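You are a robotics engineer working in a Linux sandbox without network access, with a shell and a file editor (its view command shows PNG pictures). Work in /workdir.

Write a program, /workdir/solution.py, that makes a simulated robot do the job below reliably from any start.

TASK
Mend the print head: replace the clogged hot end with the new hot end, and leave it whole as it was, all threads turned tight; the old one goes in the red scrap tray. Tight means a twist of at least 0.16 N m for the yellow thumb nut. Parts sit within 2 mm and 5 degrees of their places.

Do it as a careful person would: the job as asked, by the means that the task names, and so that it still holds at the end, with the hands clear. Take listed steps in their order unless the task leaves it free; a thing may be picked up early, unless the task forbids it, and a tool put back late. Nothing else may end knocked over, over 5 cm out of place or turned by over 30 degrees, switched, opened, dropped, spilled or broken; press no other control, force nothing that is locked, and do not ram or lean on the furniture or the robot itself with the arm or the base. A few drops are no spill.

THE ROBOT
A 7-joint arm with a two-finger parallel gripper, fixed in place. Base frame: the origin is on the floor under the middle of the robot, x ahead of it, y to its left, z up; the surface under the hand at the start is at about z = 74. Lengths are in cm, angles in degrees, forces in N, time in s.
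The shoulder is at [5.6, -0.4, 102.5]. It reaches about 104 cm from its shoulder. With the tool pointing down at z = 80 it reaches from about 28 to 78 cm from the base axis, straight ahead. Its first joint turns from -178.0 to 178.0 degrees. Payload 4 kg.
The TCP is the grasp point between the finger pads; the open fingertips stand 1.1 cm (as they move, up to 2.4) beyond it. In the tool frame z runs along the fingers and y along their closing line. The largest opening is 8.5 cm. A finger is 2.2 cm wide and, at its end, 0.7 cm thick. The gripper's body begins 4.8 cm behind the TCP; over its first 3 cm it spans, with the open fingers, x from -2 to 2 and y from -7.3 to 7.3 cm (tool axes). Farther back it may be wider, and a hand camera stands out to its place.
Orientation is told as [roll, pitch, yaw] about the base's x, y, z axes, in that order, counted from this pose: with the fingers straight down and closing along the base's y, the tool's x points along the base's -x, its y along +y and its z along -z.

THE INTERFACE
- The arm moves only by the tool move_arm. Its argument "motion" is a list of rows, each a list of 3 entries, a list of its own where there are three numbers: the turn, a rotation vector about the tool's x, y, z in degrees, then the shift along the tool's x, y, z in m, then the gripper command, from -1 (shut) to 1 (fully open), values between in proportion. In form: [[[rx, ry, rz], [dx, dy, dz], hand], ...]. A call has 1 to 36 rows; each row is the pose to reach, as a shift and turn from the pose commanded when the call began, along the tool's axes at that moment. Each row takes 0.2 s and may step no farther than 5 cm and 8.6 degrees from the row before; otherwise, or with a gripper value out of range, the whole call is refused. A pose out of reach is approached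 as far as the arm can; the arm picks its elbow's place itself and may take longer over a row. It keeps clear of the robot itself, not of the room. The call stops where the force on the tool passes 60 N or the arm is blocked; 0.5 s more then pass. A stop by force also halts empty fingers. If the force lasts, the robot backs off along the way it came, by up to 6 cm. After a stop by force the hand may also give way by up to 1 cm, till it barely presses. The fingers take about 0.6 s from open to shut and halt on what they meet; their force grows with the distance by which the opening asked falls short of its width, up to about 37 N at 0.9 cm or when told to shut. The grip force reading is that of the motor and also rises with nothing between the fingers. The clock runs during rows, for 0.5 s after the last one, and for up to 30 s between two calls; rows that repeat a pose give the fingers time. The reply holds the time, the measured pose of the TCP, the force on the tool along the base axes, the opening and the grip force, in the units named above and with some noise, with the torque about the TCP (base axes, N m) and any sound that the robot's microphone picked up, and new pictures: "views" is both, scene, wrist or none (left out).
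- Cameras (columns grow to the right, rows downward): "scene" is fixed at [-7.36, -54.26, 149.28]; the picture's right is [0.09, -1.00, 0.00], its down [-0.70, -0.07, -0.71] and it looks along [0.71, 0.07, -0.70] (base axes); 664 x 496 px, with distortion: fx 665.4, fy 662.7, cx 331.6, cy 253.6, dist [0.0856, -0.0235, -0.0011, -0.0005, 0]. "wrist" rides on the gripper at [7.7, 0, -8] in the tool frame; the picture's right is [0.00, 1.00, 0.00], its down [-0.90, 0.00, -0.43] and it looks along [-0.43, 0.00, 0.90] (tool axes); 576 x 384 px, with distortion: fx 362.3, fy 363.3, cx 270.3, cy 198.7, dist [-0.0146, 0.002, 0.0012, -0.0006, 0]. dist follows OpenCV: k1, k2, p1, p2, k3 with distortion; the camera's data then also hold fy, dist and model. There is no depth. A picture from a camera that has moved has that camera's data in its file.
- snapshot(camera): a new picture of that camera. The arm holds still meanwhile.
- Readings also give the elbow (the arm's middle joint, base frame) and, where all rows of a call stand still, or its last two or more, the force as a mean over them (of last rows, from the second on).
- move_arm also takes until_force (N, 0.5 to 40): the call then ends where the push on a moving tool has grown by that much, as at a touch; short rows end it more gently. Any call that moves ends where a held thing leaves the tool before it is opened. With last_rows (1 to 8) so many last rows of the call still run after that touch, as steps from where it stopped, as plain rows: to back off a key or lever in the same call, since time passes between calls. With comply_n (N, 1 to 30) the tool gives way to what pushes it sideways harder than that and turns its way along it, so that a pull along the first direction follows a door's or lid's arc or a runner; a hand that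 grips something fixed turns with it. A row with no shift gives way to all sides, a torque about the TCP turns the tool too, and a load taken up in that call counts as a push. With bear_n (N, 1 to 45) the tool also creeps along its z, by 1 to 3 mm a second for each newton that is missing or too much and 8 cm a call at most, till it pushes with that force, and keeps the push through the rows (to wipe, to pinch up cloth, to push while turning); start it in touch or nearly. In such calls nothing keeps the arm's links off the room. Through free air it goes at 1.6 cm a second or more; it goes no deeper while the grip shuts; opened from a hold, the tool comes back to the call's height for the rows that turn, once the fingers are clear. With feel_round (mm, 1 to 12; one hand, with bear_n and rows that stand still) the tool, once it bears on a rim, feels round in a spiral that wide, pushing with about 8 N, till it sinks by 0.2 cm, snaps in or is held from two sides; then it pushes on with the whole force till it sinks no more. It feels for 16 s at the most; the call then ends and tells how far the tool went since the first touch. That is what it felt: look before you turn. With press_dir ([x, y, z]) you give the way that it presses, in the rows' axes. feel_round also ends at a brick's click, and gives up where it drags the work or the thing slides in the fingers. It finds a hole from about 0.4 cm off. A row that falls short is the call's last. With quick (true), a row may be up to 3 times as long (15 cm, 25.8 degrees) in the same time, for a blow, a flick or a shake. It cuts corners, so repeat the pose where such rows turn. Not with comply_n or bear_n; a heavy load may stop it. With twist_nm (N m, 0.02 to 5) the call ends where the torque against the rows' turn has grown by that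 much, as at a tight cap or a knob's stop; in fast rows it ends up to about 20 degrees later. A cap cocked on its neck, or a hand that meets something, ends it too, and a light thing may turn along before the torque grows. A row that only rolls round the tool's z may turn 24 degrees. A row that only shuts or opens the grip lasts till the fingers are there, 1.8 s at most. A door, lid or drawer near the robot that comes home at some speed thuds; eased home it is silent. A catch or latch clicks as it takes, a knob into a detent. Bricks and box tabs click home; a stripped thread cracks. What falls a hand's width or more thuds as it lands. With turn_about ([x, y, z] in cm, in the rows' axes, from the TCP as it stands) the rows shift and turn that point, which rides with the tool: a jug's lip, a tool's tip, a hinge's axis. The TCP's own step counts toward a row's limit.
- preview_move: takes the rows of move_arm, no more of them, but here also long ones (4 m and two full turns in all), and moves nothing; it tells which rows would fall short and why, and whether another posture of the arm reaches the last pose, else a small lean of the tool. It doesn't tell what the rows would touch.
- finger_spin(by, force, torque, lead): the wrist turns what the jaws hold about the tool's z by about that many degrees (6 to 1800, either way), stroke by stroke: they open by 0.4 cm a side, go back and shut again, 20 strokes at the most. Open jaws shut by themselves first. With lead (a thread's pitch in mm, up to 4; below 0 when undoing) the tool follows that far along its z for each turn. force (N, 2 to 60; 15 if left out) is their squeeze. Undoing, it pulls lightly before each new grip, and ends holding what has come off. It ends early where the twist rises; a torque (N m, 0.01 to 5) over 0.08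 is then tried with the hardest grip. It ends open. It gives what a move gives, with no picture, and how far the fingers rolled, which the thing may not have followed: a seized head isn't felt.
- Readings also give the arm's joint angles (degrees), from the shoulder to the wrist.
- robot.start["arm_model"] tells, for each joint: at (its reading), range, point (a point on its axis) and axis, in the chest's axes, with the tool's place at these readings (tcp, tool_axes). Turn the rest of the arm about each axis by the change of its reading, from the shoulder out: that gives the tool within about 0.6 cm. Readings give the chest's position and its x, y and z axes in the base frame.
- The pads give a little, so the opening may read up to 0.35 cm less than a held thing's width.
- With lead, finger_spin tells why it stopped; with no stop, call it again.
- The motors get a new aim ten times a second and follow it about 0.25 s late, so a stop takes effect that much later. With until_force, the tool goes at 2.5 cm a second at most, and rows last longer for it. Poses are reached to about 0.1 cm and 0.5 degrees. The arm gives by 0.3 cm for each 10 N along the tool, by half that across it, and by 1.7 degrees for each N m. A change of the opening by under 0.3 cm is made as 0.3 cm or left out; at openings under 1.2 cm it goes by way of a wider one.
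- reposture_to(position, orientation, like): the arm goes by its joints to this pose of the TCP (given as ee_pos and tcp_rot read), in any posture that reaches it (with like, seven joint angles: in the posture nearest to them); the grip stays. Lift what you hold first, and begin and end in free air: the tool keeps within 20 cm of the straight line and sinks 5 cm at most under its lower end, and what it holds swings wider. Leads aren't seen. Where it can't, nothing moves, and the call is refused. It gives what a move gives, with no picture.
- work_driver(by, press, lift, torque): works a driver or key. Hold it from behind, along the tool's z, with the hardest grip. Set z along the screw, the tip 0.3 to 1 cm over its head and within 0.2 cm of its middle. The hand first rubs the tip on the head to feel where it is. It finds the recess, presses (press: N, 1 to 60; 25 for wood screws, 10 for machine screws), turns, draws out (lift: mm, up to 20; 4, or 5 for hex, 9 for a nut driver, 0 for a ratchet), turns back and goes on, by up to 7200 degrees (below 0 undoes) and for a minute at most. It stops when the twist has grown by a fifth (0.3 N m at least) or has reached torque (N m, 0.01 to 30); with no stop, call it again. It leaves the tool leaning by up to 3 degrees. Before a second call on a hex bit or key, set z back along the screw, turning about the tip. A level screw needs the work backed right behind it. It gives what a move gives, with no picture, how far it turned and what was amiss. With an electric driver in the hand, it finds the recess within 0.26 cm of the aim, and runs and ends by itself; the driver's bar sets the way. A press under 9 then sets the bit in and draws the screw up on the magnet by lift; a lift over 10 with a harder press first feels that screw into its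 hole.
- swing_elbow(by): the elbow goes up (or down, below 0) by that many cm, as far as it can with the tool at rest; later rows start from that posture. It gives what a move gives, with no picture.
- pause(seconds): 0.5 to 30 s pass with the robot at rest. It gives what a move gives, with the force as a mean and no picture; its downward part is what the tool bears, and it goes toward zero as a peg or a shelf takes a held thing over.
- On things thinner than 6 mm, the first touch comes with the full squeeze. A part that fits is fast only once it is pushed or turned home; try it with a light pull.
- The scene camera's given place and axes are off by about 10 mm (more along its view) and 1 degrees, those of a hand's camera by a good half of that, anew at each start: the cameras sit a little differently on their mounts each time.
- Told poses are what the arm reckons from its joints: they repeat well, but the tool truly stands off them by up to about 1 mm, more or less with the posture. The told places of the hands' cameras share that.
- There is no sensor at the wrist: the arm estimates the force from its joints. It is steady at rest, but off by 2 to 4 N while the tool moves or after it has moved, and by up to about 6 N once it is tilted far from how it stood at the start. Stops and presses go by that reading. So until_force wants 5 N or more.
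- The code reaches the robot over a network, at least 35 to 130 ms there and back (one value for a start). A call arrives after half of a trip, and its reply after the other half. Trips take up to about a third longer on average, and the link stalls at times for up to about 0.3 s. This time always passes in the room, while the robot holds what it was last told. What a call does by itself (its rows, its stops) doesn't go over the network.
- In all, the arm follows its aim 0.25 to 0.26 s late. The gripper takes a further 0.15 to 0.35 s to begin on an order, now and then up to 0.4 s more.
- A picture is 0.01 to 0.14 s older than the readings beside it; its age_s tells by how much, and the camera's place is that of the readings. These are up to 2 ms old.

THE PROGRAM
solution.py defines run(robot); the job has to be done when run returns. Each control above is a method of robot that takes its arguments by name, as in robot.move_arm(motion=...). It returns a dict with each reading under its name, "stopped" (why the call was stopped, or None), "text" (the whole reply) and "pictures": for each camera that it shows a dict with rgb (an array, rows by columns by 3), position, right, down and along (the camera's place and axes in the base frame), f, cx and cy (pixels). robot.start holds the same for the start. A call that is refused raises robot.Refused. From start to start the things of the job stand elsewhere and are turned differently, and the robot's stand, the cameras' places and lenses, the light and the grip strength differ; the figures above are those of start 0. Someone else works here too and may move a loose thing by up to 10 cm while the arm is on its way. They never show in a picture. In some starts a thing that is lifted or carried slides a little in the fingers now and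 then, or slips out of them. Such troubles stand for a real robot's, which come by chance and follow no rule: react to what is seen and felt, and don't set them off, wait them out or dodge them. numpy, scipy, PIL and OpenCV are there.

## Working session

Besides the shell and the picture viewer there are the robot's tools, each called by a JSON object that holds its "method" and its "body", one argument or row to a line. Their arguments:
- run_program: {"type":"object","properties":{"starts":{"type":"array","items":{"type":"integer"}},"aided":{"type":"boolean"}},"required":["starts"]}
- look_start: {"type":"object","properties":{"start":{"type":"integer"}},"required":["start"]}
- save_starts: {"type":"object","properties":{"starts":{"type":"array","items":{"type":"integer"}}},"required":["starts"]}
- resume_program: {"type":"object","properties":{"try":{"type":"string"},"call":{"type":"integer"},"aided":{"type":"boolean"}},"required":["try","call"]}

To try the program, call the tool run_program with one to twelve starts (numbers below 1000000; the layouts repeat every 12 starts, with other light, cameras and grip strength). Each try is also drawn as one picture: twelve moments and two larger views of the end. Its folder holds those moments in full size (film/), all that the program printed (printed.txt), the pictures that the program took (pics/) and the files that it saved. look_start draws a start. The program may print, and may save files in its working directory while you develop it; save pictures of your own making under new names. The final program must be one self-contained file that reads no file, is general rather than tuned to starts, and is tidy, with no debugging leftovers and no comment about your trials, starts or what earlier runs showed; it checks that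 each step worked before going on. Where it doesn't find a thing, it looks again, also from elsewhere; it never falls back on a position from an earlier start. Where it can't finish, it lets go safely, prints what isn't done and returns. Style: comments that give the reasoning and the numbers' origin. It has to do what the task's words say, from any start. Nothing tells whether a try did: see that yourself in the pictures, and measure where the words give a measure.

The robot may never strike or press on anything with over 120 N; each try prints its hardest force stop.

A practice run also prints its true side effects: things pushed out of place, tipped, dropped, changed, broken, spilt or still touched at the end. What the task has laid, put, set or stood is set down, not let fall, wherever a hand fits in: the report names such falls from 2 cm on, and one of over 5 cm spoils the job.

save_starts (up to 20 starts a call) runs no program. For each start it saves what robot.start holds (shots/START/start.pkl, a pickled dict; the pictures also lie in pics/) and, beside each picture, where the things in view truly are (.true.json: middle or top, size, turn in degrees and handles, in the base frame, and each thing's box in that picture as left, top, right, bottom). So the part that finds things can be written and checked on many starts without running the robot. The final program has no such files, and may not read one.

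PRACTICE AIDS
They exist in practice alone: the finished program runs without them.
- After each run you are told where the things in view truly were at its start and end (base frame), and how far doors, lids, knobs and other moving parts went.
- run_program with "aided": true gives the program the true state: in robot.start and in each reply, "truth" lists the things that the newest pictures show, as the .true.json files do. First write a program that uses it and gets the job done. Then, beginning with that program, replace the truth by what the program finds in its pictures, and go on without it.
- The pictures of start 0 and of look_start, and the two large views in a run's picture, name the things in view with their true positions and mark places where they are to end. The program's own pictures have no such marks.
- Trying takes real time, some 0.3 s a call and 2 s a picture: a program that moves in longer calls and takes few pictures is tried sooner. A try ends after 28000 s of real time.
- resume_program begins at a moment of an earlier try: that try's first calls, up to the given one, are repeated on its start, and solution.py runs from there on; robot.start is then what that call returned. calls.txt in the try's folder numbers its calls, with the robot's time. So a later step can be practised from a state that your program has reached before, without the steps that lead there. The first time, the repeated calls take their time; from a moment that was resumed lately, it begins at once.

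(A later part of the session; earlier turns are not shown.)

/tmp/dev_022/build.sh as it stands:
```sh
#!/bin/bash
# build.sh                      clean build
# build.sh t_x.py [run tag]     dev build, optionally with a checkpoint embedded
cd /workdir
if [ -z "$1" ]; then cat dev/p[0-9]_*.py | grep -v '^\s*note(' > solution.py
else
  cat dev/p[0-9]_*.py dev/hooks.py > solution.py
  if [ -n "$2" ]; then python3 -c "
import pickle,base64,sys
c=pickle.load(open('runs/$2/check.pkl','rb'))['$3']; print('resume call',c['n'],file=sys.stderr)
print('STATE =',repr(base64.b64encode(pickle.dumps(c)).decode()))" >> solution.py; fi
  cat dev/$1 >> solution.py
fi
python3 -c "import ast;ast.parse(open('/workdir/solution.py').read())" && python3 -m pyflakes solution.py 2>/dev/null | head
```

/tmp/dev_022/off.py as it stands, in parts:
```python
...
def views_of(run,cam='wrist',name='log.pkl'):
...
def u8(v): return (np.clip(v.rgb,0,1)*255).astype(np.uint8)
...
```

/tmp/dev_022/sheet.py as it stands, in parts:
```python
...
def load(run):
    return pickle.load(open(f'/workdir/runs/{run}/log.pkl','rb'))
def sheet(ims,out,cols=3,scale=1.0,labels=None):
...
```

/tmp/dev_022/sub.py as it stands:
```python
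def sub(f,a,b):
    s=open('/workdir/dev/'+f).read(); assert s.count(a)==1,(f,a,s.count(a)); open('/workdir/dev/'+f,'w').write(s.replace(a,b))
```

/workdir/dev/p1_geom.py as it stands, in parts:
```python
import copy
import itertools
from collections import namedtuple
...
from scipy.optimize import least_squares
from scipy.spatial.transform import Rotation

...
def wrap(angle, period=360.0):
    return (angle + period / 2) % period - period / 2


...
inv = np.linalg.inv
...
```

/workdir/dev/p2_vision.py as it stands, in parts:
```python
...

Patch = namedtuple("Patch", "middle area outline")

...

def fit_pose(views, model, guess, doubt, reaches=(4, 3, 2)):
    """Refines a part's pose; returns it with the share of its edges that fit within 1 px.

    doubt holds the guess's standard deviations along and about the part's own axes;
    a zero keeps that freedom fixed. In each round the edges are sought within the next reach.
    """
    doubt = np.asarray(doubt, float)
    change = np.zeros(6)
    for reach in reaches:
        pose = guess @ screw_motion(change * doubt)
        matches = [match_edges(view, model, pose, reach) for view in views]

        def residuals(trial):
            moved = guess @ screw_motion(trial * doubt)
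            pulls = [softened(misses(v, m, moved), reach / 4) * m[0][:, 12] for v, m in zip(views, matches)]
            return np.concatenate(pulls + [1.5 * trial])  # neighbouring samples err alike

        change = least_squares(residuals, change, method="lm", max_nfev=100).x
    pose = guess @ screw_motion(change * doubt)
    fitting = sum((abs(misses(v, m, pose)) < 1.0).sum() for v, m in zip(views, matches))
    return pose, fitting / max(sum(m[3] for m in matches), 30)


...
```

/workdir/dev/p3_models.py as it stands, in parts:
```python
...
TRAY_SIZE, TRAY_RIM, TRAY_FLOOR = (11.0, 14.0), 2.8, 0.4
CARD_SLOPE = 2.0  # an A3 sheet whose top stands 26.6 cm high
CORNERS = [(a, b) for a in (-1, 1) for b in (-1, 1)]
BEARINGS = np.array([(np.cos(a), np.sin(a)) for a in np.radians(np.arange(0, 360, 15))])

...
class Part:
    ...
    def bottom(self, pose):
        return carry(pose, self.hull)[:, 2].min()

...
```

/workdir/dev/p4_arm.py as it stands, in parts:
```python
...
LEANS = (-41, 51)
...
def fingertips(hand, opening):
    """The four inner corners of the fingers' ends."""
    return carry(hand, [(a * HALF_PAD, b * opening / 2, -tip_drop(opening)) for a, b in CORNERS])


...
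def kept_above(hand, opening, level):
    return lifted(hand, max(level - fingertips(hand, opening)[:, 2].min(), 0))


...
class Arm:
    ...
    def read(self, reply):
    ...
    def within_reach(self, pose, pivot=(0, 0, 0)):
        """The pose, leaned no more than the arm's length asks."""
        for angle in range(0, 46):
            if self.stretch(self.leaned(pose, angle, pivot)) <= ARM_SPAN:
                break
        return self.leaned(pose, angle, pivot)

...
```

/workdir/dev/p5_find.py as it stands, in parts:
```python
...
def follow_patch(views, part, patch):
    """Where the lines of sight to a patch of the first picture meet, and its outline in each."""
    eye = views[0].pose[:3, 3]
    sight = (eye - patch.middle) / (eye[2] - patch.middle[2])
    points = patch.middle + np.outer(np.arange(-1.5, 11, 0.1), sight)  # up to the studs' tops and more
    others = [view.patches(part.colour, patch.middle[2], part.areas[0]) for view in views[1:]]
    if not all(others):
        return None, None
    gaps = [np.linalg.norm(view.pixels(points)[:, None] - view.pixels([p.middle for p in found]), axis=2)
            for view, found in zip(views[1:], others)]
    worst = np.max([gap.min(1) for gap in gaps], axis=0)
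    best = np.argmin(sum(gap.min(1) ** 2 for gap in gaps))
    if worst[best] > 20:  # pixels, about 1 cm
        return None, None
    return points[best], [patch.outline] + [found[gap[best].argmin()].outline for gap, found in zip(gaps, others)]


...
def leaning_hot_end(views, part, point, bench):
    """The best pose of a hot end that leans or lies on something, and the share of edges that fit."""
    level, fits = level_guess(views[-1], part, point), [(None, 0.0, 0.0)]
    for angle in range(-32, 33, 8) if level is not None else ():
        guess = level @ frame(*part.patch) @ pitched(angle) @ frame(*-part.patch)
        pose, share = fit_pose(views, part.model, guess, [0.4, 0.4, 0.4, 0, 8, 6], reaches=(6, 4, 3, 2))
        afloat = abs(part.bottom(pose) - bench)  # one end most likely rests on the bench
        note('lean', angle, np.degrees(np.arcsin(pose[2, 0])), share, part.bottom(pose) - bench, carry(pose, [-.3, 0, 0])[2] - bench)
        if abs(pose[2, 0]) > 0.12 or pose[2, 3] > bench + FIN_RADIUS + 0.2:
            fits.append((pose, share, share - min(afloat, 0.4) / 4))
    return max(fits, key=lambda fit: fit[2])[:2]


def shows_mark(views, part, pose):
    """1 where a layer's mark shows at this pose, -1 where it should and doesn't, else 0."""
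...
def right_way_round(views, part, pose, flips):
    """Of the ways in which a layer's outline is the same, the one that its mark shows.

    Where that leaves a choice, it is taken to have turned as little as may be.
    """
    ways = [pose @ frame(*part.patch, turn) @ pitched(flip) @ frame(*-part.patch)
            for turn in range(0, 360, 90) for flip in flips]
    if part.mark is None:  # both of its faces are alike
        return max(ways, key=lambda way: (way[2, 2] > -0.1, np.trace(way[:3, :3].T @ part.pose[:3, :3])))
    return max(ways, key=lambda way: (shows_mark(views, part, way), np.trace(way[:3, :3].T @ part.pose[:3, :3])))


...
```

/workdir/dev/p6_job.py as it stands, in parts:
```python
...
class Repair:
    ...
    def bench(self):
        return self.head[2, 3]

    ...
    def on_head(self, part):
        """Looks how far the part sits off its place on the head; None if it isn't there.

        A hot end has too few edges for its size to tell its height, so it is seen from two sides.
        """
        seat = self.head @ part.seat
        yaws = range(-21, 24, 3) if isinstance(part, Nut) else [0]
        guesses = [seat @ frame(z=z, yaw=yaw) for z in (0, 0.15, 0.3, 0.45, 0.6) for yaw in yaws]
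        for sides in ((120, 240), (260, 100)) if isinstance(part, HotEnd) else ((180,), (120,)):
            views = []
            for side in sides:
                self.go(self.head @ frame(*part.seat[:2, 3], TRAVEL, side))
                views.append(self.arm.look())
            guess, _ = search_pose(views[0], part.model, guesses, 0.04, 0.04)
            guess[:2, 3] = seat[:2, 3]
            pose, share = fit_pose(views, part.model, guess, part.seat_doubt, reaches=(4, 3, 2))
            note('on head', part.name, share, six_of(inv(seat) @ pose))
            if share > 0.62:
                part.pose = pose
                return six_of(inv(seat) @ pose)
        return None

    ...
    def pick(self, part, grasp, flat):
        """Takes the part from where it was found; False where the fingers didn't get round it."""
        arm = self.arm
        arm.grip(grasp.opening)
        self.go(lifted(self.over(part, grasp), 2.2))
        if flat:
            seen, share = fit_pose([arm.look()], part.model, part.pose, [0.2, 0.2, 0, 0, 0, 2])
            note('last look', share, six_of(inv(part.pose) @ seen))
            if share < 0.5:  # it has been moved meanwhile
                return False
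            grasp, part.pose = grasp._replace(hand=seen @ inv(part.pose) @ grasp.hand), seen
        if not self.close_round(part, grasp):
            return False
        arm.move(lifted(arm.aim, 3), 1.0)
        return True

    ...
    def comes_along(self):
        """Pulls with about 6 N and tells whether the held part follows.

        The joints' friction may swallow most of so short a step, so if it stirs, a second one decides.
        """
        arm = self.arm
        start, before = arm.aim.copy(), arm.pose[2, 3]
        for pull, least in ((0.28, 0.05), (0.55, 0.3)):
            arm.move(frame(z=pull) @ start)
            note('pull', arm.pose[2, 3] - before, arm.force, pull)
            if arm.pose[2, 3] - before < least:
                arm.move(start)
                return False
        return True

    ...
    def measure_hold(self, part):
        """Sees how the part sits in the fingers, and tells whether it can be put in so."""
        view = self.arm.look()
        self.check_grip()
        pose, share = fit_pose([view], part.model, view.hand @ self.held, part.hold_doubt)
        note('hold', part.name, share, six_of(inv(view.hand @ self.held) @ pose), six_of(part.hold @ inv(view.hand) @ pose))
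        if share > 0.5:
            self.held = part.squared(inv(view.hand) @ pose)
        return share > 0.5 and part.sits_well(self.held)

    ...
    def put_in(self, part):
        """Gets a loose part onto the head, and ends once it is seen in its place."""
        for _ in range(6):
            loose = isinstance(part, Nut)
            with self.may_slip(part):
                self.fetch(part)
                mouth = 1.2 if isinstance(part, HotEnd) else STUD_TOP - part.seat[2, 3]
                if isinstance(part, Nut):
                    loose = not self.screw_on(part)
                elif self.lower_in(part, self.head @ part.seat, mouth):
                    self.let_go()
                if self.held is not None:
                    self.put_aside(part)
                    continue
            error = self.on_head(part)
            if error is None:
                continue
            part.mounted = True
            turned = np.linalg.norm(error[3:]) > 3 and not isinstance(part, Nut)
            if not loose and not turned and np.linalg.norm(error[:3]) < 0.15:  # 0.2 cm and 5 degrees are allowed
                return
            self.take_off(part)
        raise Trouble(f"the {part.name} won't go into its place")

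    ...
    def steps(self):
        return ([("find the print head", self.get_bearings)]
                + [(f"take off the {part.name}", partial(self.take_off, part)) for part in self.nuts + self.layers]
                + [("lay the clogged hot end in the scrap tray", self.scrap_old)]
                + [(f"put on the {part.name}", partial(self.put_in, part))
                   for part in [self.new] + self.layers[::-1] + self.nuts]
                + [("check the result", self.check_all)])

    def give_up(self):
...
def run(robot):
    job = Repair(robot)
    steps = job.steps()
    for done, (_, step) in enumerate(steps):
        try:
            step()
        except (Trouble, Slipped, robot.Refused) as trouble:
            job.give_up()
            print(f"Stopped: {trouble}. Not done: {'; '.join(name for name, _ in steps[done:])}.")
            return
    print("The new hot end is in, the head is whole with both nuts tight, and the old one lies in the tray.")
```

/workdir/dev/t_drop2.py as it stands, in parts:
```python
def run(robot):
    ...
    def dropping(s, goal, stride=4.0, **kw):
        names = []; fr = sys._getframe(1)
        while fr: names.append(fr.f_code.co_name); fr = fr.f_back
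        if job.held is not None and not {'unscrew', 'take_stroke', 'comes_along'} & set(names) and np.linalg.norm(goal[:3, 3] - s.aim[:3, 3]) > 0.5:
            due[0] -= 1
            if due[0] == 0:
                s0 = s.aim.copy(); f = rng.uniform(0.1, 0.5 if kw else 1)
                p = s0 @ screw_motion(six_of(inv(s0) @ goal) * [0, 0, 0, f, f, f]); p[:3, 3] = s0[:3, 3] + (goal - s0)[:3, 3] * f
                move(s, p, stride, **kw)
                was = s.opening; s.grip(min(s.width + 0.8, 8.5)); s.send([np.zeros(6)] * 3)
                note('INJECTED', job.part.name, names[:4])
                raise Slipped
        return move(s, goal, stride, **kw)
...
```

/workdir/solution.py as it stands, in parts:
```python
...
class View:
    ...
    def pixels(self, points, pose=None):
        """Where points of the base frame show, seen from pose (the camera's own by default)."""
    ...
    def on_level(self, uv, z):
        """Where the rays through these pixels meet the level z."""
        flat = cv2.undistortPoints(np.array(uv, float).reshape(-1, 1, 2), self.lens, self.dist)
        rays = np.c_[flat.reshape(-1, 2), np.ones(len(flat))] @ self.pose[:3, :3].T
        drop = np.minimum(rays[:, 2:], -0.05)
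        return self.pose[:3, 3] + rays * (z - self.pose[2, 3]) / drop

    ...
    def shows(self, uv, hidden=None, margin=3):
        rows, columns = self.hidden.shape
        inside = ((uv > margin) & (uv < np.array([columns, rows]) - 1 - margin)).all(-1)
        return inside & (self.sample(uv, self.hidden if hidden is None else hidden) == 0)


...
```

View /tmp/a.png

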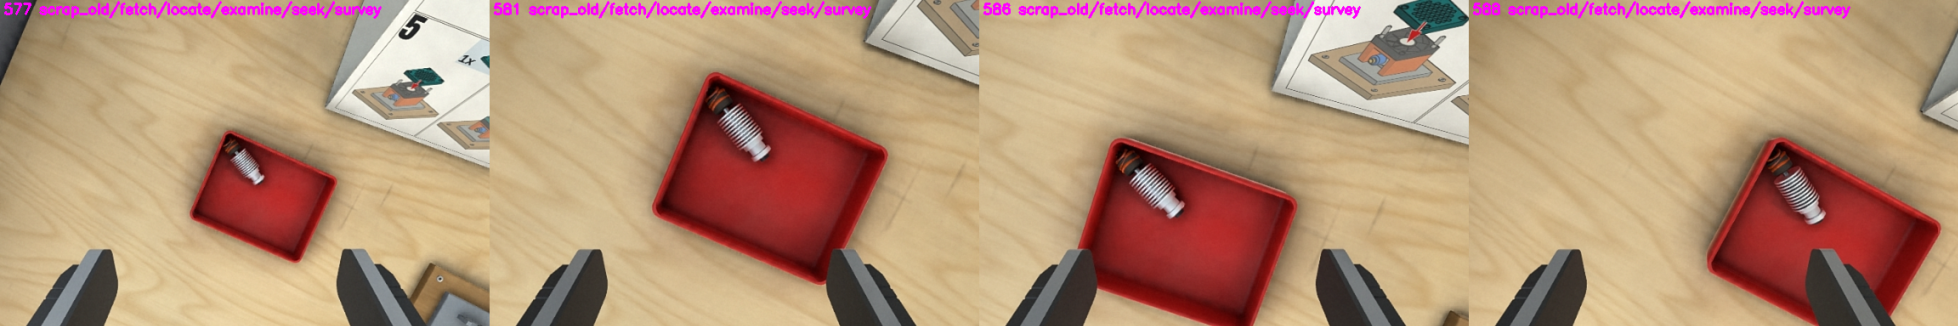

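```bash
cd /workdir; python3 - <<'E'
import sys; sys.path.insert(0,'dev')
from sub import sub
import re
s=open('dev/p5_find.py').read().replace(', reaches=(4, 3, 2))',')'); open('dev/p5_find.py','w').write(s)
sub('p6_job.py','part.seat_doubt, reaches=(4, 3, 2))','part.seat_doubt)')
sub('p6_job.py','[0.2, 0.2, 0, 0, 0, 2])','[0.2, 0.2, 0, 0, 0, 2], WIDE)')
sub('p6_job.py','part.hold_doubt)','part.hold_doubt, WIDE)')
s=open('dev/p5_find.py').read().replace(', reaches=(6, 4, 3, 2))',', WIDE)'); open('dev/p5_find.py','w').write(s)
sub('p2_vision.py','''def fit_pose(views, model, guess, doubt, reaches=(4, 3, 2)):''','''def fit_pose(views, model, guess, doubt, reaches=NARROW):''')
sub('p2_vision.py','''Patch = namedtuple(''','''# How many pixels off its edges a part may be in each round of a fit.
NARROW, WIDE = (4, 3, 2), (6, 4, 3, 2)

Patch = namedtuple(''')
import glob
for f in sorted(glob.glob('runs/01[89]*/notes.txt')+glob.glob('runs/02*/notes.txt')):
    L=open(f).read().split('\n')
    for i,l in enumerate(L):
        if 'SLIPPED' in l and not any('INJECTED' in x for x in L[i-2:i]): print(f.split('/')[1],re.sub(' +',' ',l),'|',re.sub(' +',' ',[x for x in L[:i] if 'SOUND' not in x and 'STOP' not in x][-1])[:40])
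E
```

```text
018_start4 [539] SLIPPED thumb nut | [537] hold thumb nut 0.962 [-0.006 -0. 0
018_start5 [355] SLIPPED cooling fan | [352] down None [ 0.008 -0.009 -0. -0.1 
018_start6 [383] SLIPPED new hot end | [381] hold new hot end 1.0 [-0.014 -0.02
019_start4 [242] SLIPPED cooling fan [-17.949 -7.975 5.766] | [235] down None [-0.013 0.015 -0.085 0. 
020_start5 [235] SLIPPED far thumb nut [-23.962 -0.435 6.786] | [229] down None [-0.008 -0.021 -0.081 0.
021_start10 [1012] SLIPPED fan shroud [-21.931 17.964 13.506] | [1006] down None [-0.034 0.099 0.025 -0.
022_start1 [146] SLIPPED near thumb nut [-12.34 0.774 13.556] | [139] down None [-0.013 0.002 -0.057 -0.
022_start1 [827] SLIPPED fan shroud [-1.691 0.003 13.536] | [822] down None [-0.046 -0.048 -0.035 -0
022_start1 [982] SLIPPED fan shroud [-22.983 -2.114 13.516] | [978] down None [ 0.021 -0. -0.005 -0.2 
022_start4 [884] SLIPPED fan grille [-16.669 -0.411 12.066] | [872] down None [-0.019 0.022 -0.005 0.1
022_start4 [912] SLIPPED fan grille [-16.699 -0.511 5.286] | [909] down None [ 0.002 -0.022 -0.055 0.
022_start5 [645] SLIPPED clogged hot end [-21.891 -18.188 13.646] | [638] down None [-0.007 0.054 -0.094 -0.
022_start8 [277] SLIPPED fan grille [ 0.04 0.003 13.486] | [272] down None [-0.01 0.027 0.015 0. 0.
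022_start8 [1207] SLIPPED fan grille [-0.71 -1.067 11.396] | [1202] down None [-0.022 -0.067 0.017 0.
022_start8 [1474] SLIPPED far thumb nut [-11.258 12.505 13.526] | [1465] down None [ 0.058 -0.019 0.001 -0
022_start9 [1216] SLIPPED fan grille [-2.598 0.253 13.446] | [1211] down None [ 0.002 -0.018 0.015 -0
023_start14 [243] SLIPPED far thumb nut [ 1.961 -2.011 10.066] | [238] pull 0.12 [ 0.3 -0.3 0.3]
```

```bash
cd /workdir; python3 - <<'E'
import sys; sys.path.insert(0,'dev')
from sub import sub
sub('p1_geom.py','import copy\n','''"""Replaces the print head's clogged hot end, in the order that the instruction card shows.

1. Find the head, and use it as a target to calibrate the hand's camera: the parts have
   0.06 cm of play, and the camera's told place is ten times as far off.
2. Unscrew both thumb nuts, lift off grille, fan and shroud, and lay each on bare bench.
3. Lay the clogged hot end in the scrap tray and the new one in the saddles.
4. Put shroud, fan and grille back as they were, and turn both nuts tight.

Every loose part is sought anew just before it is taken, since it may have been moved, and
looked at in the fingers before it is put in, since it may have slid. It counts as put in
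once it is both felt at the height of its seat and seen there. A part that slips is sought,
laid face up if need be, and taken again.
"""

import copy
''')
sub('p6_job.py','''        except (Trouble, Slipped, robot.Refused) as trouble:
''','''        except Exception as trouble:  # whatever went wrong, nothing may be left hanging in the hand
''')
sub('p6_job.py','''{trouble}. Not done''','''{str(trouble) or type(trouble).__name__}. Not done''')
E
dev/build.sh; awk 'length>112 {print FILENAME": "FNR": "length}' solution.py | wc -l; awk 'length>112 {print FNR": "$0}' solution.py; python3 -m pyflakes solution.py; python3 -m pycodestyle --max-line-length=120 solution.py 2>&1 | head
```

```text
12
673:     return next((tip, wrap(pitch + tip)) for tip in (0, -90, 90, 180) if LEANS[0] <= wrap(pitch + tip) <= LEANS[1])
979:     return points[best], [patch.outline] + [found[gap[best].argmin()].outline for gap, found in zip(gaps, others)]
1074:     return max(ways, key=lambda way: (shows_mark(views, part, way), np.trace(way[:3, :3].T @ part.pose[:3, :3])))
1087:     if abs(pose[2, 3] - resting) > 0.2 or shows_mark(views, part, pose) < 0:  # an upturned nut's knob is 0.4 cm low
1129:             middle, (a, b), yaw = cv2.minAreaRect(view.on_level(outline, bench + TRAY_RIM)[:, :2].astype(np.float32))
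1189:             heights = np.maximum(heights, np.minimum(x + 0.5, 14) * CARD_SLOPE * ((y > right - 2) & (y < left + 2)))
1208: NUDGES = ((0, 0), (0, 0), (0.07, 0), (-0.07, 0), (0, 0.07), (0, -0.07), (0.13, 0), (-0.13, 0), (0, 0.13), (0, -0.13))
1462:         hand = kept_above(arm.within_reach(spot @ inv(self.held), self.held[:3, 3]), arm.width, part.bottom(spot))
1567:                 gaps = np.linalg.norm(fingertips(hand, opening)[:, None] - fingertips(other.hand, other.opening), axis=2)
1807:             if not loose and not turned and np.linalg.norm(error[:3]) < 0.15:  # 0.2 cm and 5 degrees are allowed
1823:                 + [(f"take off the {part.name}", partial(self.take_off, part)) for part in self.nuts + self.layers]
1852:             print(f"Stopped: {str(trouble) or type(trouble).__name__}. Not done: {'; '.join(name for name, _ in steps[done:])}.")
python3.13: No module named pycodestyle
python3.13: No module named pyflakes
```

```bash
cd /workdir; python3 - <<'E'
import sys; sys.path.insert(0,'dev')
from sub import sub
sub('p4_arm.py','''    return next((tip, wrap(pitch + tip)) for tip in (0, -90, 90, 180) if LEANS[0] <= wrap(pitch + tip) <= LEANS[1])
''','''    ways = [(tip, wrap(pitch + tip)) for tip in (0, -90, 90, 180)]
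    return next((tip, lean) for tip, lean in ways if LEANS[0] <= lean <= LEANS[1])
''')
sub('p5_find.py','''    return points[best], [patch.outline] + [found[gap[best].argmin()].outline for gap, found in zip(gaps, others)]
''','''    same = [patch] + [found[gap[best].argmin()] for gap, found in zip(gaps, others)]
    return points[best], [seen.outline for seen in same]
''')
sub('p5_find.py','''    if part.mark is None:  # both of its faces are alike
        return max(ways, key=lambda way: (way[2, 2] > -0.1, np.trace(way[:3, :3].T @ part.pose[:3, :3])))
    return max(ways, key=lambda way: (shows_mark(views, part, way), np.trace(way[:3, :3].T @ part.pose[:3, :3])))
''','''
    def merit(way):
        # Without a mark both faces are alike, and the upper one is as good as the other.
        right = way[2, 2] > -0.1 if part.mark is None else shows_mark(views, part, way)
        return right, np.trace(way[:3, :3].T @ part.pose[:3, :3])

    return max(ways, key=merit)
''')
sub('p5_find.py','''    if abs(pose[2, 3] - resting) > 0.2 or shows_mark(views, part, pose) < 0:  # an upturned nut's knob is 0.4 cm low
''','''    # An upturned nut has the same outline, but its knob is 0.4 cm lower.
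    if abs(pose[2, 3] - resting) > 0.2 or shows_mark(views, part, pose) < 0:
''')
sub('p5_find.py','''            middle, (a, b), yaw = cv2.minAreaRect(view.on_level(outline, bench + TRAY_RIM)[:, :2].astype(np.float32))
''','''            rim = view.on_level(outline, bench + TRAY_RIM)[:, :2]
            middle, (a, b), yaw = cv2.minAreaRect(rim.astype(np.float32))
''')
sub('p5_find.py','''            heights = np.maximum(heights, np.minimum(x + 0.5, 14) * CARD_SLOPE * ((y > right - 2) & (y < left + 2)))
''','''            under = (y > right - 2) & (y < left + 2)
            heights = np.maximum(heights, under * np.minimum(x + 0.5, 14) * CARD_SLOPE)
''')
sub('p6_job.py','''NUDGES = ((0, 0), (0, 0), (0.07, 0), (-0.07, 0), (0, 0.07), (0, -0.07), (0.13, 0), (-0.13, 0), (0, 0.13), (0, -0.13))
''','''# Where a part is tried over its seat: twice as seen, then once and twice its play to each side.
NUDGES = [(0, 0)] * 2 + [(step * x, step * y) for step in (0.07, 0.13) for x, y in SIDES]
''')
sub('p3_models.py','''BEARINGS = ''','''SIDES = [(1, 0), (-1, 0), (0, 1), (0, -1)]
BEARINGS = ''')
sub('p6_job.py','''        hand = kept_above(arm.within_reach(spot @ inv(self.held), self.held[:3, 3]), arm.width, part.bottom(spot))
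''','''        hand = arm.within_reach(spot @ inv(self.held), self.held[:3, 3])
        hand = kept_above(hand, arm.width, part.bottom(spot))
''')
sub('p6_job.py','''                gaps = np.linalg.norm(fingertips(hand, opening)[:, None] - fingertips(other.hand, other.opening), axis=2)
''','''                gaps = cdist(fingertips(hand, opening), fingertips(other.hand, other.opening))
''')
sub('p5_find.py','''    gaps = [np.linalg.norm(view.pixels(points)[:, None] - view.pixels([p.middle for p in found]), axis=2)
''','''    gaps = [cdist(view.pixels(points), view.pixels([seen.middle for seen in found]))
''')
sub('p1_geom.py','from scipy.spatial.transform','from scipy.spatial.distance import cdist\nfrom scipy.spatial.transform')
sub('p6_job.py','''            turned = np.linalg.norm(error[3:]) > 3 and not isinstance(part, Nut)
            if not loose and not turned and np.linalg.norm(error[:3]) < 0.15:  # 0.2 cm and 5 degrees are allowed
''','''            # The task allows 0.2 cm and 5 degrees; the rest is left for the error of seeing.
            turned = np.linalg.norm(error[3:]) > 3 and not isinstance(part, Nut)
            if not loose and not turned and np.linalg.norm(error[:3]) < 0.15:
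''')
sub('p6_job.py','''        return ([("find the print head", self.get_bearings)]
                + [(f"take off the {part.name}", partial(self.take_off, part)) for part in self.nuts + self.layers]
                + [("lay the clogged hot end in the scrap tray", self.scrap_old)]
                + [(f"put on the {part.name}", partial(self.put_in, part))
                   for part in [self.new] + self.layers[::-1] + self.nuts]
                + [("check the result", self.check_all)])
''','''        off, on = self.nuts + self.layers, [self.new] + self.layers[::-1] + self.nuts
        return ([("find the print head", self.get_bearings)]
                + [(f"take off the {part.name}", partial(self.take_off, part)) for part in off]
                + [("lay the clogged hot end in the scrap tray", self.scrap_old)]
                + [(f"put on the {part.name}", partial(self.put_in, part)) for part in on]
                + [("check the result", self.check_all)])
''')
sub('p6_job.py','''            print(f"Stopped: {str(trouble) or type(trouble).__name__}. Not done: {'; '.join(name for name, _ in steps[done:])}.")
''','''            print(f"Stopped: {trouble!r}. Not done: {'; '.join(name for name, _ in steps[done:])}.")
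''')
E
cat > /tmp/lint.py <<'E'
import ast,re,builtins
src=open('/workdir/solution.py').read(); T=ast.parse(src)
loads={n.id for n in ast.walk(T) if isinstance(n,ast.Name) and isinstance(n.ctx,ast.Load)}|{n.attr for n in ast.walk(T) if isinstance(n,ast.Attribute) and isinstance(n.ctx,ast.Load)}
defs=set(dir(builtins))
for n in ast.walk(T):
    if isinstance(n,(ast.FunctionDef,ast.ClassDef)):
        defs.add(n.name)
        if n.name not in loads and not n.name.startswith('__'): print('unused def',n.name)
    if isinstance(n,ast.alias):
        defs.add(n.asname or n.name)
        if (n.asname or n.name) not in loads: print('unused import',n.name)
    if isinstance(n,ast.Attribute) and isinstance(n.ctx,ast.Store) and n.attr not in loads: print('unused attr',n.attr)
    if isinstance(n,ast.Name) and isinstance(n.ctx,ast.Store):
        defs.add(n.id)
        if n.id not in loads and n.id!='_': print('unused name',n.id)
    if isinstance(n,ast.arg): defs.add(n.arg)
    if isinstance(n,ast.ExceptHandler) and n.name: defs.add(n.name)
    if isinstance(n,ast.FunctionDef):
        L={m.id for m in ast.walk(n) if isinstance(m,ast.Name) and isinstance(m.ctx,ast.Load)}
        for m in ast.walk(n):
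            if isinstance(m,ast.Name) and isinstance(m.ctx,ast.Store) and m.id not in L and m.id!='_': print('unused local',n.name,m.id)
            if isinstance(m,ast.arg) and m.arg not in L and m.arg!='self': print('unused arg',n.name,m.arg)
for n in ast.walk(T):
    if isinstance(n,ast.Name) and n.id not in defs: print('undefined',n.id,n.lineno)
print('longest',max(map(len,src.split('\n'))),'lines',src.count('\n'))
E
dev/build.sh; python3 /tmp/lint.py; cat dev/t_all.py; dev/build.sh t_all.py
```

```text
unused def run
unused attr force
longest 112 lines 1868
def run(robot):
    robot = Spy(robot); job = Repair(robot); arm = job.arm
    try:
        for n, (name, step) in enumerate(job.steps()):
            step(); note(name); checkpoint(job, f's{n}')
        print('done')
    except Exception as e:
        traceback.print_exc(file=sys.stdout); note('FAILED', repr(e))
        arm.look(); arm.look_from_afar()
        if job.head is not None:
            job.give_up(); job.survey(carry(job.head, [-8, 0, 0]))
    finally: dump(job)
```

```bash
cd /workdir; sed -i 's/arm\.force/arm.reply["wrist_force"]/g' dev/p6_job.py; sed -i '/self.force = np.array(reply/d' dev/p4_arm.py; dev/build.sh; python3 /tmp/lint.py; cp solution.py /tmp/clean_024.py; cp -r dev /tmp/dev_024; dev/build.sh t_all.py
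```

```text
unused def run
longest 112 lines 1867
```

{"method": "run_program", "body": {
  "starts": [24,25,26,27,28,29,30,31,32,33,34,35],
  "aided": false
}}

```text
start 24: the program ran to its end; ended at 1167 s after 749 calls; force stops 0; side effects: none; picture: runs/024_start24/film.png
truly, at the start (base frame, cm): new hot end middle [40.7, -71.4, 75.1], turned -115.0 degrees; orange fan shroud middle [45.3, -52.3, 77.5], turned -135.0 degrees; black cooling fan middle [45.3, -52.3, 79.6], turned -135.0 degrees; teal fan grille middle [45.3, -52.3, 80.5], turned -135.0 degrees; yellow thumb nut middle [45.3, -49.5, 81.6], turned -135.0 degrees; yellow thumb nut middle [45.3, -55.2, 81.6], turned -135.0 degrees; clogged hot end middle [45.0, -52.1, 77.5], turned -135.0 degrees; red scrap tray top [68.6, -34.6, 74.4], turned -132.0 degrees
truly, at the end (base frame, cm): new hot end middle [45.0, -52.1, 77.5], turned -135.0 degrees; orange fan shroud middle [45.3, -52.3, 77.5], turned -135.0 degrees; black cooling fan middle [45.3, -52.4, 79.6], turned -135.0 degrees; teal fan grille middle [45.3, -52.3, 80.5], turned -135.0 degrees; yellow thumb nut middle [45.3, -49.5, 81.6], turned 130.0 degrees; yellow thumb nut middle [45.3, -55.2, 81.6], turned 127.0 degrees; clogged hot end middle [67.6, -34.7, 75.5], turned -132.0 degrees; red scrap tray top [68.6, -34.7, 74.4], turned -132.0 degrees; spare part rest middle [29.0, -68.6, 75.0], turned -135.0 degrees; leaflet middle [65.1, -72.4, 87.3], turned -137.0 degrees; red scrap tray middle [68.6, -34.7, 75.4], turned -132.0 degrees
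done

start 25: the program ran to its end; ended at 1163 s after 733 calls; force stops 0; side effects: none; picture: runs/024_start25/film.png
truly, at the start (base frame, cm): new hot end middle [76.4, -30.3, 75.1], turned 49.0 degrees; orange fan shroud middle [69.0, -15.0, 77.5], turned -90.0 degrees; black cooling fan middle [69.0, -15.0, 79.6], turned -90.0 degrees; teal fan grille middle [69.0, -15.0, 80.5], turned -90.0 degrees; yellow thumb nut middle [67.0, -13.0, 81.6], turned -90.0 degrees; yellow thumb nut middle [71.0, -17.0, 81.6], turned -90.0 degrees; clogged hot end middle [68.7, -15.0, 77.5], turned -90.0 degrees; red scrap tray top [73.0, 14.0, 74.4], turned -87.0 degrees
truly, at the end (base frame, cm): new hot end middle [68.7, -15.0, 77.5], turned -90.0 degrees; orange fan shroud middle [69.0, -15.1, 77.5], turned -90.0 degrees; black cooling fan middle [69.0, -15.1, 79.6], turned -90.0 degrees; teal fan grille middle [69.0, -15.0, 80.5], turned -90.0 degrees; yellow thumb nut middle [67.0, -13.0, 81.6], turned 176.0 degrees; yellow thumb nut middle [71.0, -17.0, 81.6], turned 168.0 degrees; clogged hot end middle [72.1, 15.1, 75.5], turned -87.0 degrees; red scrap tray top [73.1, 14.0, 74.4], turned -87.0 degrees; spare part rest middle [69.0, -38.0, 75.0], turned -90.0 degrees; leaflet middle [96.6, -13.8, 87.3], turned -84.0 degrees; red scrap tray middle [73.1, 14.0, 75.4], turned -87.0 degrees
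done

start 26: the program ran to its end; ended at 1178 s after 719 calls; force stops 0; side effects: none; picture: runs/024_start26/film.png
truly, at the start (base frame, cm): new hot end middle [47.0, -65.6, 75.1], turned -61.0 degrees; orange fan shroud middle [38.2, -59.4, 77.5], turned -135.0 degrees; black cooling fan middle [38.2, -59.4, 79.6], turned -135.0 degrees; teal fan grille middle [38.2, -59.4, 80.5], turned -135.0 degrees; yellow thumb nut middle [38.2, -56.6, 81.6], turned -135.0 degrees; yellow thumb nut middle [38.2, -62.2, 81.6], turned -135.0 degrees; clogged hot end middle [38.0, -59.2, 77.5], turned -135.0 degrees; red scrap tray top [61.5, -41.7, 74.4], turned -132.0 degrees
truly, at the end (base frame, cm): new hot end middle [38.0, -59.2, 77.5], turned -135.0 degrees; orange fan shroud middle [38.2, -59.4, 77.5], turned -135.0 degrees; black cooling fan middle [38.2, -59.5, 79.6], turned -135.0 degrees; teal fan grille middle [38.2, -59.4, 80.5], turned -135.0 degrees; yellow thumb nut middle [38.2, -56.6, 81.6], turned 153.0 degrees; yellow thumb nut middle [38.2, -62.2, 81.6], turned -170.0 degrees; clogged hot end middle [60.5, -41.6, 75.5], turned -132.0 degrees; spare part rest middle [21.9, -75.7, 75.0], turned -135.0 degrees; leaflet middle [63.8, -69.3, 87.3], turned -138.0 degrees; red scrap tray middle [61.6, -41.8, 75.4], turned -132.0 degrees
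done

start 27: the program ran to its end; ended at 1161 s after 688 calls; force stops 0; side effects: none; picture: runs/024_start27/film.png
truly, at the start (base frame, cm): new hot end middle [26.2, -74.7, 75.4], turned -144.0 degrees; orange fan shroud middle [38.2, -59.4, 77.5], turned -135.0 degrees; black cooling fan middle [38.2, -59.4, 79.6], turned -135.0 degrees; teal fan grille middle [38.2, -59.4, 80.5], turned -135.0 degrees; yellow thumb nut middle [38.2, -56.6, 81.6], turned -135.0 degrees; yellow thumb nut middle [38.2, -62.2, 81.6], turned -135.0 degrees; clogged hot end middle [38.0, -59.2, 77.5], turned -135.0 degrees; red scrap tray top [61.5, -41.7, 74.4], turned -132.0 degrees; red scrap tray middle [61.5, -41.7, 75.4], turned -132.0 degrees
truly, at the end (base frame, cm): new hot end middle [38.0, -59.2, 77.5], turned -135.0 degrees; orange fan shroud middle [38.2, -59.4, 77.5], turned -135.0 degrees; black cooling fan middle [38.2, -59.4, 79.6], turned -135.0 degrees; teal fan grille middle [38.2, -59.4, 80.5], turned -135.0 degrees; yellow thumb nut middle [38.2, -56.6, 81.6], turned 151.0 degrees; yellow thumb nut middle [38.2, -62.2, 81.6], turned -169.0 degrees; clogged hot end middle [61.3, -40.6, 75.5], turned -132.0 degrees; spare part rest middle [32.8, -76.7, 75.0], turned -118.0 degrees; leaflet middle [59.4, -77.7, 87.3], turned -135.0 degrees; red scrap tray middle [61.5, -41.7, 75.4], turned -132.0 degrees
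done

start 28: the program ran to its end; ended at 1120 s after 657 calls; force stops 0; side effects: none; picture: runs/024_start28/film.png
truly, at the start (base frame, cm): new hot end middle [58.2, -31.3, 75.1], turned 164.0 degrees; orange fan shroud middle [69.0, -25.0, 77.5], turned -90.0 degrees; black cooling fan middle [69.0, -25.0, 79.6], turned -90.0 degrees; teal fan grille middle [69.0, -25.0, 80.5], turned -90.0 degrees; yellow thumb nut middle [67.0, -23.0, 81.6], turned -90.0 degrees; yellow thumb nut middle [71.0, -27.0, 81.6], turned -90.0 degrees; clogged hot end middle [68.7, -25.0, 77.5], turned -90.0 degrees; red scrap tray top [73.0, 4.0, 74.4], turned -87.0 degrees
truly, at the end (base frame, cm): new hot end middle [68.7, -25.0, 77.5], turned 90.0 degrees; orange fan shroud middle [69.0, -25.0, 77.5], turned -90.0 degrees; black cooling fan middle [69.0, -25.0, 79.6], turned -90.0 degrees; teal fan grille middle [69.0, -25.0, 80.5], turned -90.0 degrees; yellow thumb nut middle [67.0, -23.0, 81.6], turned -123.0 degrees; yellow thumb nut middle [71.0, -27.0, 81.6], turned -129.0 degrees; clogged hot end middle [72.2, 5.0, 75.5], turned -87.0 degrees; red scrap tray top [73.1, 4.0, 74.4], turned -87.0 degrees; leaflet middle [92.1, -30.6, 87.3], turned -101.0 degrees; spare part rest middle [69.0, -48.0, 75.0], turned -90.0 degrees; red scrap tray middle [73.1, 4.0, 75.4], turned -87.0 degrees
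done

start 29: the program ran to its end; ended at 32 s after 22 calls; force stops 0; side effects: none; picture: runs/024_start29/film.png
truly, at the start (base frame, cm): new hot end middle [54.1, -28.8, 75.1], turned -127.0 degrees; orange fan shroud middle [69.0, -15.0, 77.5], turned -90.0 degrees; black cooling fan middle [69.0, -15.0, 79.6], turned -90.0 degrees; teal fan grille middle [69.0, -15.0, 80.5], turned -90.0 degrees; yellow thumb nut middle [67.0, -13.0, 81.6], turned -90.0 degrees; yellow thumb nut middle [71.0, -17.0, 81.6], turned -90.0 degrees; clogged hot end middle [68.7, -15.0, 77.5], turned -90.0 degrees; red scrap tray top [73.0, 14.0, 74.4], turned -87.0 degrees; spare part rest middle [62.0, -28.7, 75.0], turned -64.0 degrees
truly, at the end (base frame, cm): new hot end middle [54.1, -28.8, 75.1], turned -127.0 degrees; orange fan shroud middle [69.0, -15.0, 77.5], turned -90.0 degrees; black cooling fan middle [69.0, -15.0, 79.6], turned -90.0 degrees; teal fan grille middle [69.0, -15.0, 80.5], turned -90.0 degrees; yellow thumb nut middle [67.0, -13.0, 81.6], turned -90.0 degrees; yellow thumb nut middle [71.0, -17.0, 81.6], turned -90.0 degrees; clogged hot end middle [68.7, -15.0, 77.5], turned -90.0 degrees; red scrap tray top [73.0, 14.0, 74.4], turned -87.0 degrees; spare part rest middle [62.0, -28.7, 75.0], turned -64.0 degrees; leaflet middle [94.3, -25.6, 87.3], turned -87.0 degrees
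Traceback (most recent call last):
  File "solution.py", line 1941, in run
    step(); note(name); checkpoint(job, f's{n}')
    ~~~~^^
  File "solution.py", line 1351, in get_bearings
    self.find_head()
    ~~~~~~~~~~~~~~^^
  File "solution.py", line 1294, in find_head
    raise Trouble("the print head wasn't found")
<run_path>.Trouble: the print head wasn't found

start 30: the program ran to its end; ended at 1201 s after 691 calls; force stops 0; side effects: none; picture: runs/024_start30/film.png
truly, at the start (base frame, cm): new hot end middle [16.4, -70.1, 75.1], turned 75.0 degrees; orange fan shroud middle [38.2, -59.4, 77.5], turned -135.0 degrees; black cooling fan middle [38.2, -59.4, 79.6], turned -135.0 degrees; teal fan grille middle [38.2, -59.4, 80.5], turned -135.0 degrees; yellow thumb nut middle [38.2, -56.6, 81.6], turned -135.0 degrees; yellow thumb nut middle [38.2, -62.2, 81.6], turned -135.0 degrees; clogged hot end middle [38.0, -59.2, 77.5], turned -135.0 degrees; red scrap tray top [61.5, -41.7, 74.4], turned -132.0 degrees
truly, at the end (base frame, cm): new hot end middle [38.0, -59.2, 77.5], turned -135.0 degrees; orange fan shroud middle [38.2, -59.4, 77.5], turned -135.0 degrees; black cooling fan middle [38.2, -59.4, 79.6], turned -135.0 degrees; teal fan grille middle [38.2, -59.4, 80.5], turned -135.0 degrees; yellow thumb nut middle [38.2, -56.6, 81.6], turned 155.0 degrees; yellow thumb nut middle [38.2, -62.2, 81.6], turned -168.0 degrees; clogged hot end middle [60.4, -41.8, 75.5], turned -132.0 degrees; red scrap tray top [61.5, -41.7, 74.4], turned -132.0 degrees; leaflet middle [49.8, -84.2, 87.3], turned -127.0 degrees; spare part rest middle [18.0, -77.0, 75.0], turned -146.0 degrees; red scrap tray middle [61.5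, -41.7, 75.4], turned -132.0 degrees
done

start 31: the program ran to its end; ended at 1233 s after 788 calls; force stops 0; side effects: none; picture: runs/024_start31/film.png
truly, at the start (base frame, cm): new hot end middle [60.3, -12.8, 75.1], turned 99.0 degrees; orange fan shroud middle [69.0, -5.0, 77.5], turned -90.0 degrees; black cooling fan middle [69.0, -5.0, 79.6], turned -90.0 degrees; teal fan grille middle [69.0, -5.0, 80.5], turned -90.0 degrees; yellow thumb nut middle [67.0, -3.0, 81.6], turned -90.0 degrees; yellow thumb nut middle [71.0, -7.0, 81.6], turned -90.0 degrees; clogged hot end middle [68.7, -5.0, 77.5], turned -90.0 degrees; red scrap tray top [73.0, 24.0, 74.4], turned -87.0 degrees
truly, at the end (base frame, cm): new hot end middle [68.7, -5.0, 77.5], turned -90.0 degrees; orange fan shroud middle [69.0, -5.0, 77.5], turned -90.0 degrees; black cooling fan middle [69.1, -5.0, 79.6], turned -90.0 degrees; teal fan grille middle [69.0, -5.0, 80.5], turned -90.0 degrees; yellow thumb nut middle [67.0, -3.0, 81.6], turned -148.0 degrees; yellow thumb nut middle [71.0, -7.0, 81.6], turned -161.0 degrees; clogged hot end middle [72.2, 24.7, 75.5], turned -87.0 degrees; spare part rest middle [69.0, -28.0, 75.0], turned -90.0 degrees; leaflet middle [93.9, -14.9, 87.3], turned -88.0 degrees; red scrap tray middle [73.0, 24.0, 75.4], turned -87.0 degrees
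done

start 32: the program ran to its end; ended at 1247 s after 801 calls; force stops 0; side effects: none; picture: runs/024_start32/film.png
truly, at the start (base frame, cm): new hot end middle [70.0, -6.7, 75.3], turned 154.0 degrees; orange fan shroud middle [69.0, -15.0, 77.5], turned -90.0 degrees; black cooling fan middle [69.0, -15.0, 79.6], turned -90.0 degrees; teal fan grille middle [69.0, -15.0, 80.5], turned -90.0 degrees; yellow thumb nut middle [67.0, -13.0, 81.6], turned -90.0 degrees; yellow thumb nut middle [71.0, -17.0, 81.6], turned -90.0 degrees; clogged hot end middle [68.7, -15.0, 77.5], turned -90.0 degrees; red scrap tray top [73.0, 14.0, 74.4], turned -87.0 degrees
truly, at the end (base frame, cm): new hot end middle [68.7, -15.0, 77.5], turned -90.0 degrees; orange fan shroud middle [69.0, -15.0, 77.5], turned -90.0 degrees; black cooling fan middle [69.0, -15.0, 79.6], turned -90.0 degrees; teal fan grille middle [69.0, -15.0, 80.5], turned -90.0 degrees; yellow thumb nut middle [67.0, -13.0, 81.6], turned -168.0 degrees; yellow thumb nut middle [71.0, -17.0, 81.6], turned -165.0 degrees; clogged hot end middle [72.2, 13.9, 75.5], turned -87.0 degrees; red scrap tray top [73.1, 14.0, 74.4], turned -87.0 degrees; spare part rest middle [69.0, -38.0, 75.0], turned -90.0 degrees; leaflet middle [96.5, -7.0, 87.3], turned -97.0 degrees; red scrap tray middle [73.1, 14.0, 75.4], turned -87.0 degrees
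done

start 33: the program ran to its end; ended at 1114 s after 678 calls; force stops 0; side effects: none; picture: runs/024_start33/film.png
truly, at the start (base frame, cm): new hot end middle [67.6, -34.7, 75.1], turned 127.0 degrees; orange fan shroud middle [69.0, 0.0, 77.5], turned -90.0 degrees; black cooling fan middle [69.0, 0.0, 79.6], turned -90.0 degrees; teal fan grille middle [69.0, 0.0, 80.5], turned -90.0 degrees; yellow thumb nut middle [67.0, 2.0, 81.6], turned -90.0 degrees; yellow thumb nut middle [71.0, -2.0, 81.6], turned -90.0 degrees; clogged hot end middle [68.7, 0.0, 77.5], turned -90.0 degrees; red scrap tray top [73.0, 29.0, 74.4], turned -87.0 degrees; red scrap tray middle [73.0, 29.0, 75.4], turned -87.0 degrees
truly, at the end (base frame, cm): new hot end middle [68.7, -0.1, 77.5], turned -90.0 degrees; orange fan shroud middle [68.9, 0.0, 77.5], turned -90.0 degrees; black cooling fan middle [69.0, -0.1, 79.6], turned -90.0 degrees; teal fan grille middle [69.0, 0.0, 80.5], turned -90.0 degrees; yellow thumb nut middle [67.0, 2.0, 81.6], turned 170.0 degrees; yellow thumb nut middle [71.0, -2.0, 81.6], turned -153.0 degrees; spare part rest middle [69.9, -27.7, 75.0], turned -87.0 degrees; leaflet middle [98.2, 7.4, 87.3], turned -83.0 degrees; red scrap tray middle [73.0, 29.0, 75.4], turned -87.0 degrees
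done

start 34: the program ran to its end; ended at 1240 s after 732 calls; force stops 0; side effects: none; picture: runs/024_start34/film.png
truly, at the start (base frame, cm): new hot end middle [66.0, 8.7, 75.1], turned 108.0 degrees; orange fan shroud middle [74.0, 0.0, 77.5], turned -90.0 degrees; black cooling fan middle [74.0, 0.0, 79.6], turned -90.0 degrees; teal fan grille middle [74.0, 0.0, 80.5], turned -90.0 degrees; yellow thumb nut middle [72.0, 2.0, 81.6], turned -90.0 degrees; yellow thumb nut middle [76.0, -2.0, 81.6], turned -90.0 degrees; clogged hot end middle [73.7, 0.0, 77.5], turned -90.0 degrees; red scrap tray top [78.0, 29.0, 74.4], turned -87.0 degrees
truly, at the end (base frame, cm): new hot end middle [73.7, 0.0, 77.5], turned -90.0 degrees; orange fan shroud middle [74.0, 0.0, 77.5], turned -90.0 degrees; black cooling fan middle [74.0, 0.0, 79.6], turned -90.0 degrees; teal fan grille middle [74.0, 0.0, 80.5], turned -90.0 degrees; yellow thumb nut middle [72.0, 2.0, 81.6], turned 171.0 degrees; yellow thumb nut middle [76.0, -2.0, 81.6], turned -158.0 degrees; clogged hot end middle [77.6, 28.8, 75.5], turned -88.0 degrees; red scrap tray top [78.0, 29.0, 74.4], turned -87.0 degrees; leaflet middle [91.7, -4.4, 87.3], turned -87.0 degrees; spare part rest middle [74.0, -23.0, 75.0], turned -90.0 degrees; red scrap tray middle [78.0, 29.0, 75.4], turned -87.0 degrees
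done

start 35: the program ran to its end; ended at 1100 s after 692 calls; force stops 0; side effects: none; picture: runs/024_start35/film.png
truly, at the start (base frame, cm): new hot end middle [63.1, -29.1, 75.1], turned -155.0 degrees; orange fan shroud middle [69.0, -15.0, 77.5], turned -90.0 degrees; black cooling fan middle [69.0, -15.0, 79.6], turned -90.0 degrees; teal fan grille middle [69.0, -15.0, 80.5], turned -90.0 degrees; yellow thumb nut middle [67.0, -13.0, 81.6], turned -90.0 degrees; yellow thumb nut middle [71.0, -17.0, 81.6], turned -90.0 degrees; clogged hot end middle [68.7, -15.0, 77.5], turned -90.0 degrees; red scrap tray top [73.0, 14.0, 74.4], turned -87.0 degrees
truly, at the end (base frame, cm): new hot end middle [68.7, -15.0, 77.5], turned -90.0 degrees; orange fan shroud middle [69.0, -15.0, 77.5], turned -90.0 degrees; black cooling fan middle [69.0, -15.0, 79.6], turned -90.0 degrees; teal fan grille middle [69.0, -15.0, 80.5], turned -90.0 degrees; yellow thumb nut middle [67.0, -13.0, 81.6], turned -154.0 degrees; yellow thumb nut middle [71.0, -17.0, 81.6], turned -168.0 degrees; clogged hot end middle [72.3, 14.6, 75.5], turned -87.0 degrees; red scrap tray top [73.0, 14.0, 74.4], turned -87.0 degrees; spare part rest middle [69.0, -38.0, 75.0], turned -90.0 degrees; leaflet middle [96.4, -15.4, 87.3], turned -86.0 degrees; red scrap tray middle [73.0, 14.0, 75.4], turned -87.0 degrees
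done
```

```bash
cd /workdir; ls runs/024_start29/pics | head -30; cat runs/024_start29/calls.txt | cut -c1-150 | head -26; cat > /tmp/h5.py <<'E'
exec(open('/tmp/g.py').read())
d=pickle.load(open('runs/024_start29/log.pkl','rb'))
ims=[];tags=[]
for tag,kw,r in d['log']:
    for cam,p in (r.get('pictures') or {}).items():
        if len(ims)<5: ims.append(cv2.resize(np.asarray(p['rgb'],np.uint8),(640,450))); tags.append(tag[:30]+' '+cam)
V,d=views_of('024_start33'); v=[v for v in V if 'find_tray' in v.tag][-1]; ims.append(cv2.resize(u8(v),(640,450))); tags.append('33 '+v.tag[:40])
sheet(ims,'/tmp/a.png',3,1,tags)
E
python3 /tmp/h5.py
```

```text
000_scene.json
000_scene.png
000_wrist.json
000_wrist.png
003_wrist.json
003_wrist.png
004_scene.json
004_scene.png
006_wrist.json
006_wrist.png
008_wrist.json
008_wrist.png
009_scene.json
009_scene.png
011_wrist.json
011_wrist.png
013_wrist.json
013_wrist.png
015_scene.json
015_scene.png
017_wrist.json
017_wrist.png
020_wrist.json
020_wrist.png
021_scene.json
021_scene.png
023_wrist.json
023_wrist.png
024_wrist.json
024_wrist.png
1 8.4 s reposture_to
2 9.3 s move_arm
3 9.4 s snapshot
4 10.3 s reposture_to
5 11.1 s move_arm
6 12.8 s reposture_to
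7 13.7 s move_arm
8 13.8 s snapshot
9 15.4 s reposture_to
10 16.2 s move_arm
11 18.1 s reposture_to
12 18.9 s move_arm
13 19.1 s snapshot
14 21.2 s reposture_to
15 22.0 s move_arm
16 25.3 s reposture_to
17 26.1 s move_arm
18 26.2 s snapshot
19 29.7 s reposture_to
20 30.6 s move_arm
21 31.4 s move_arm
22 31.5 s snapshot
```

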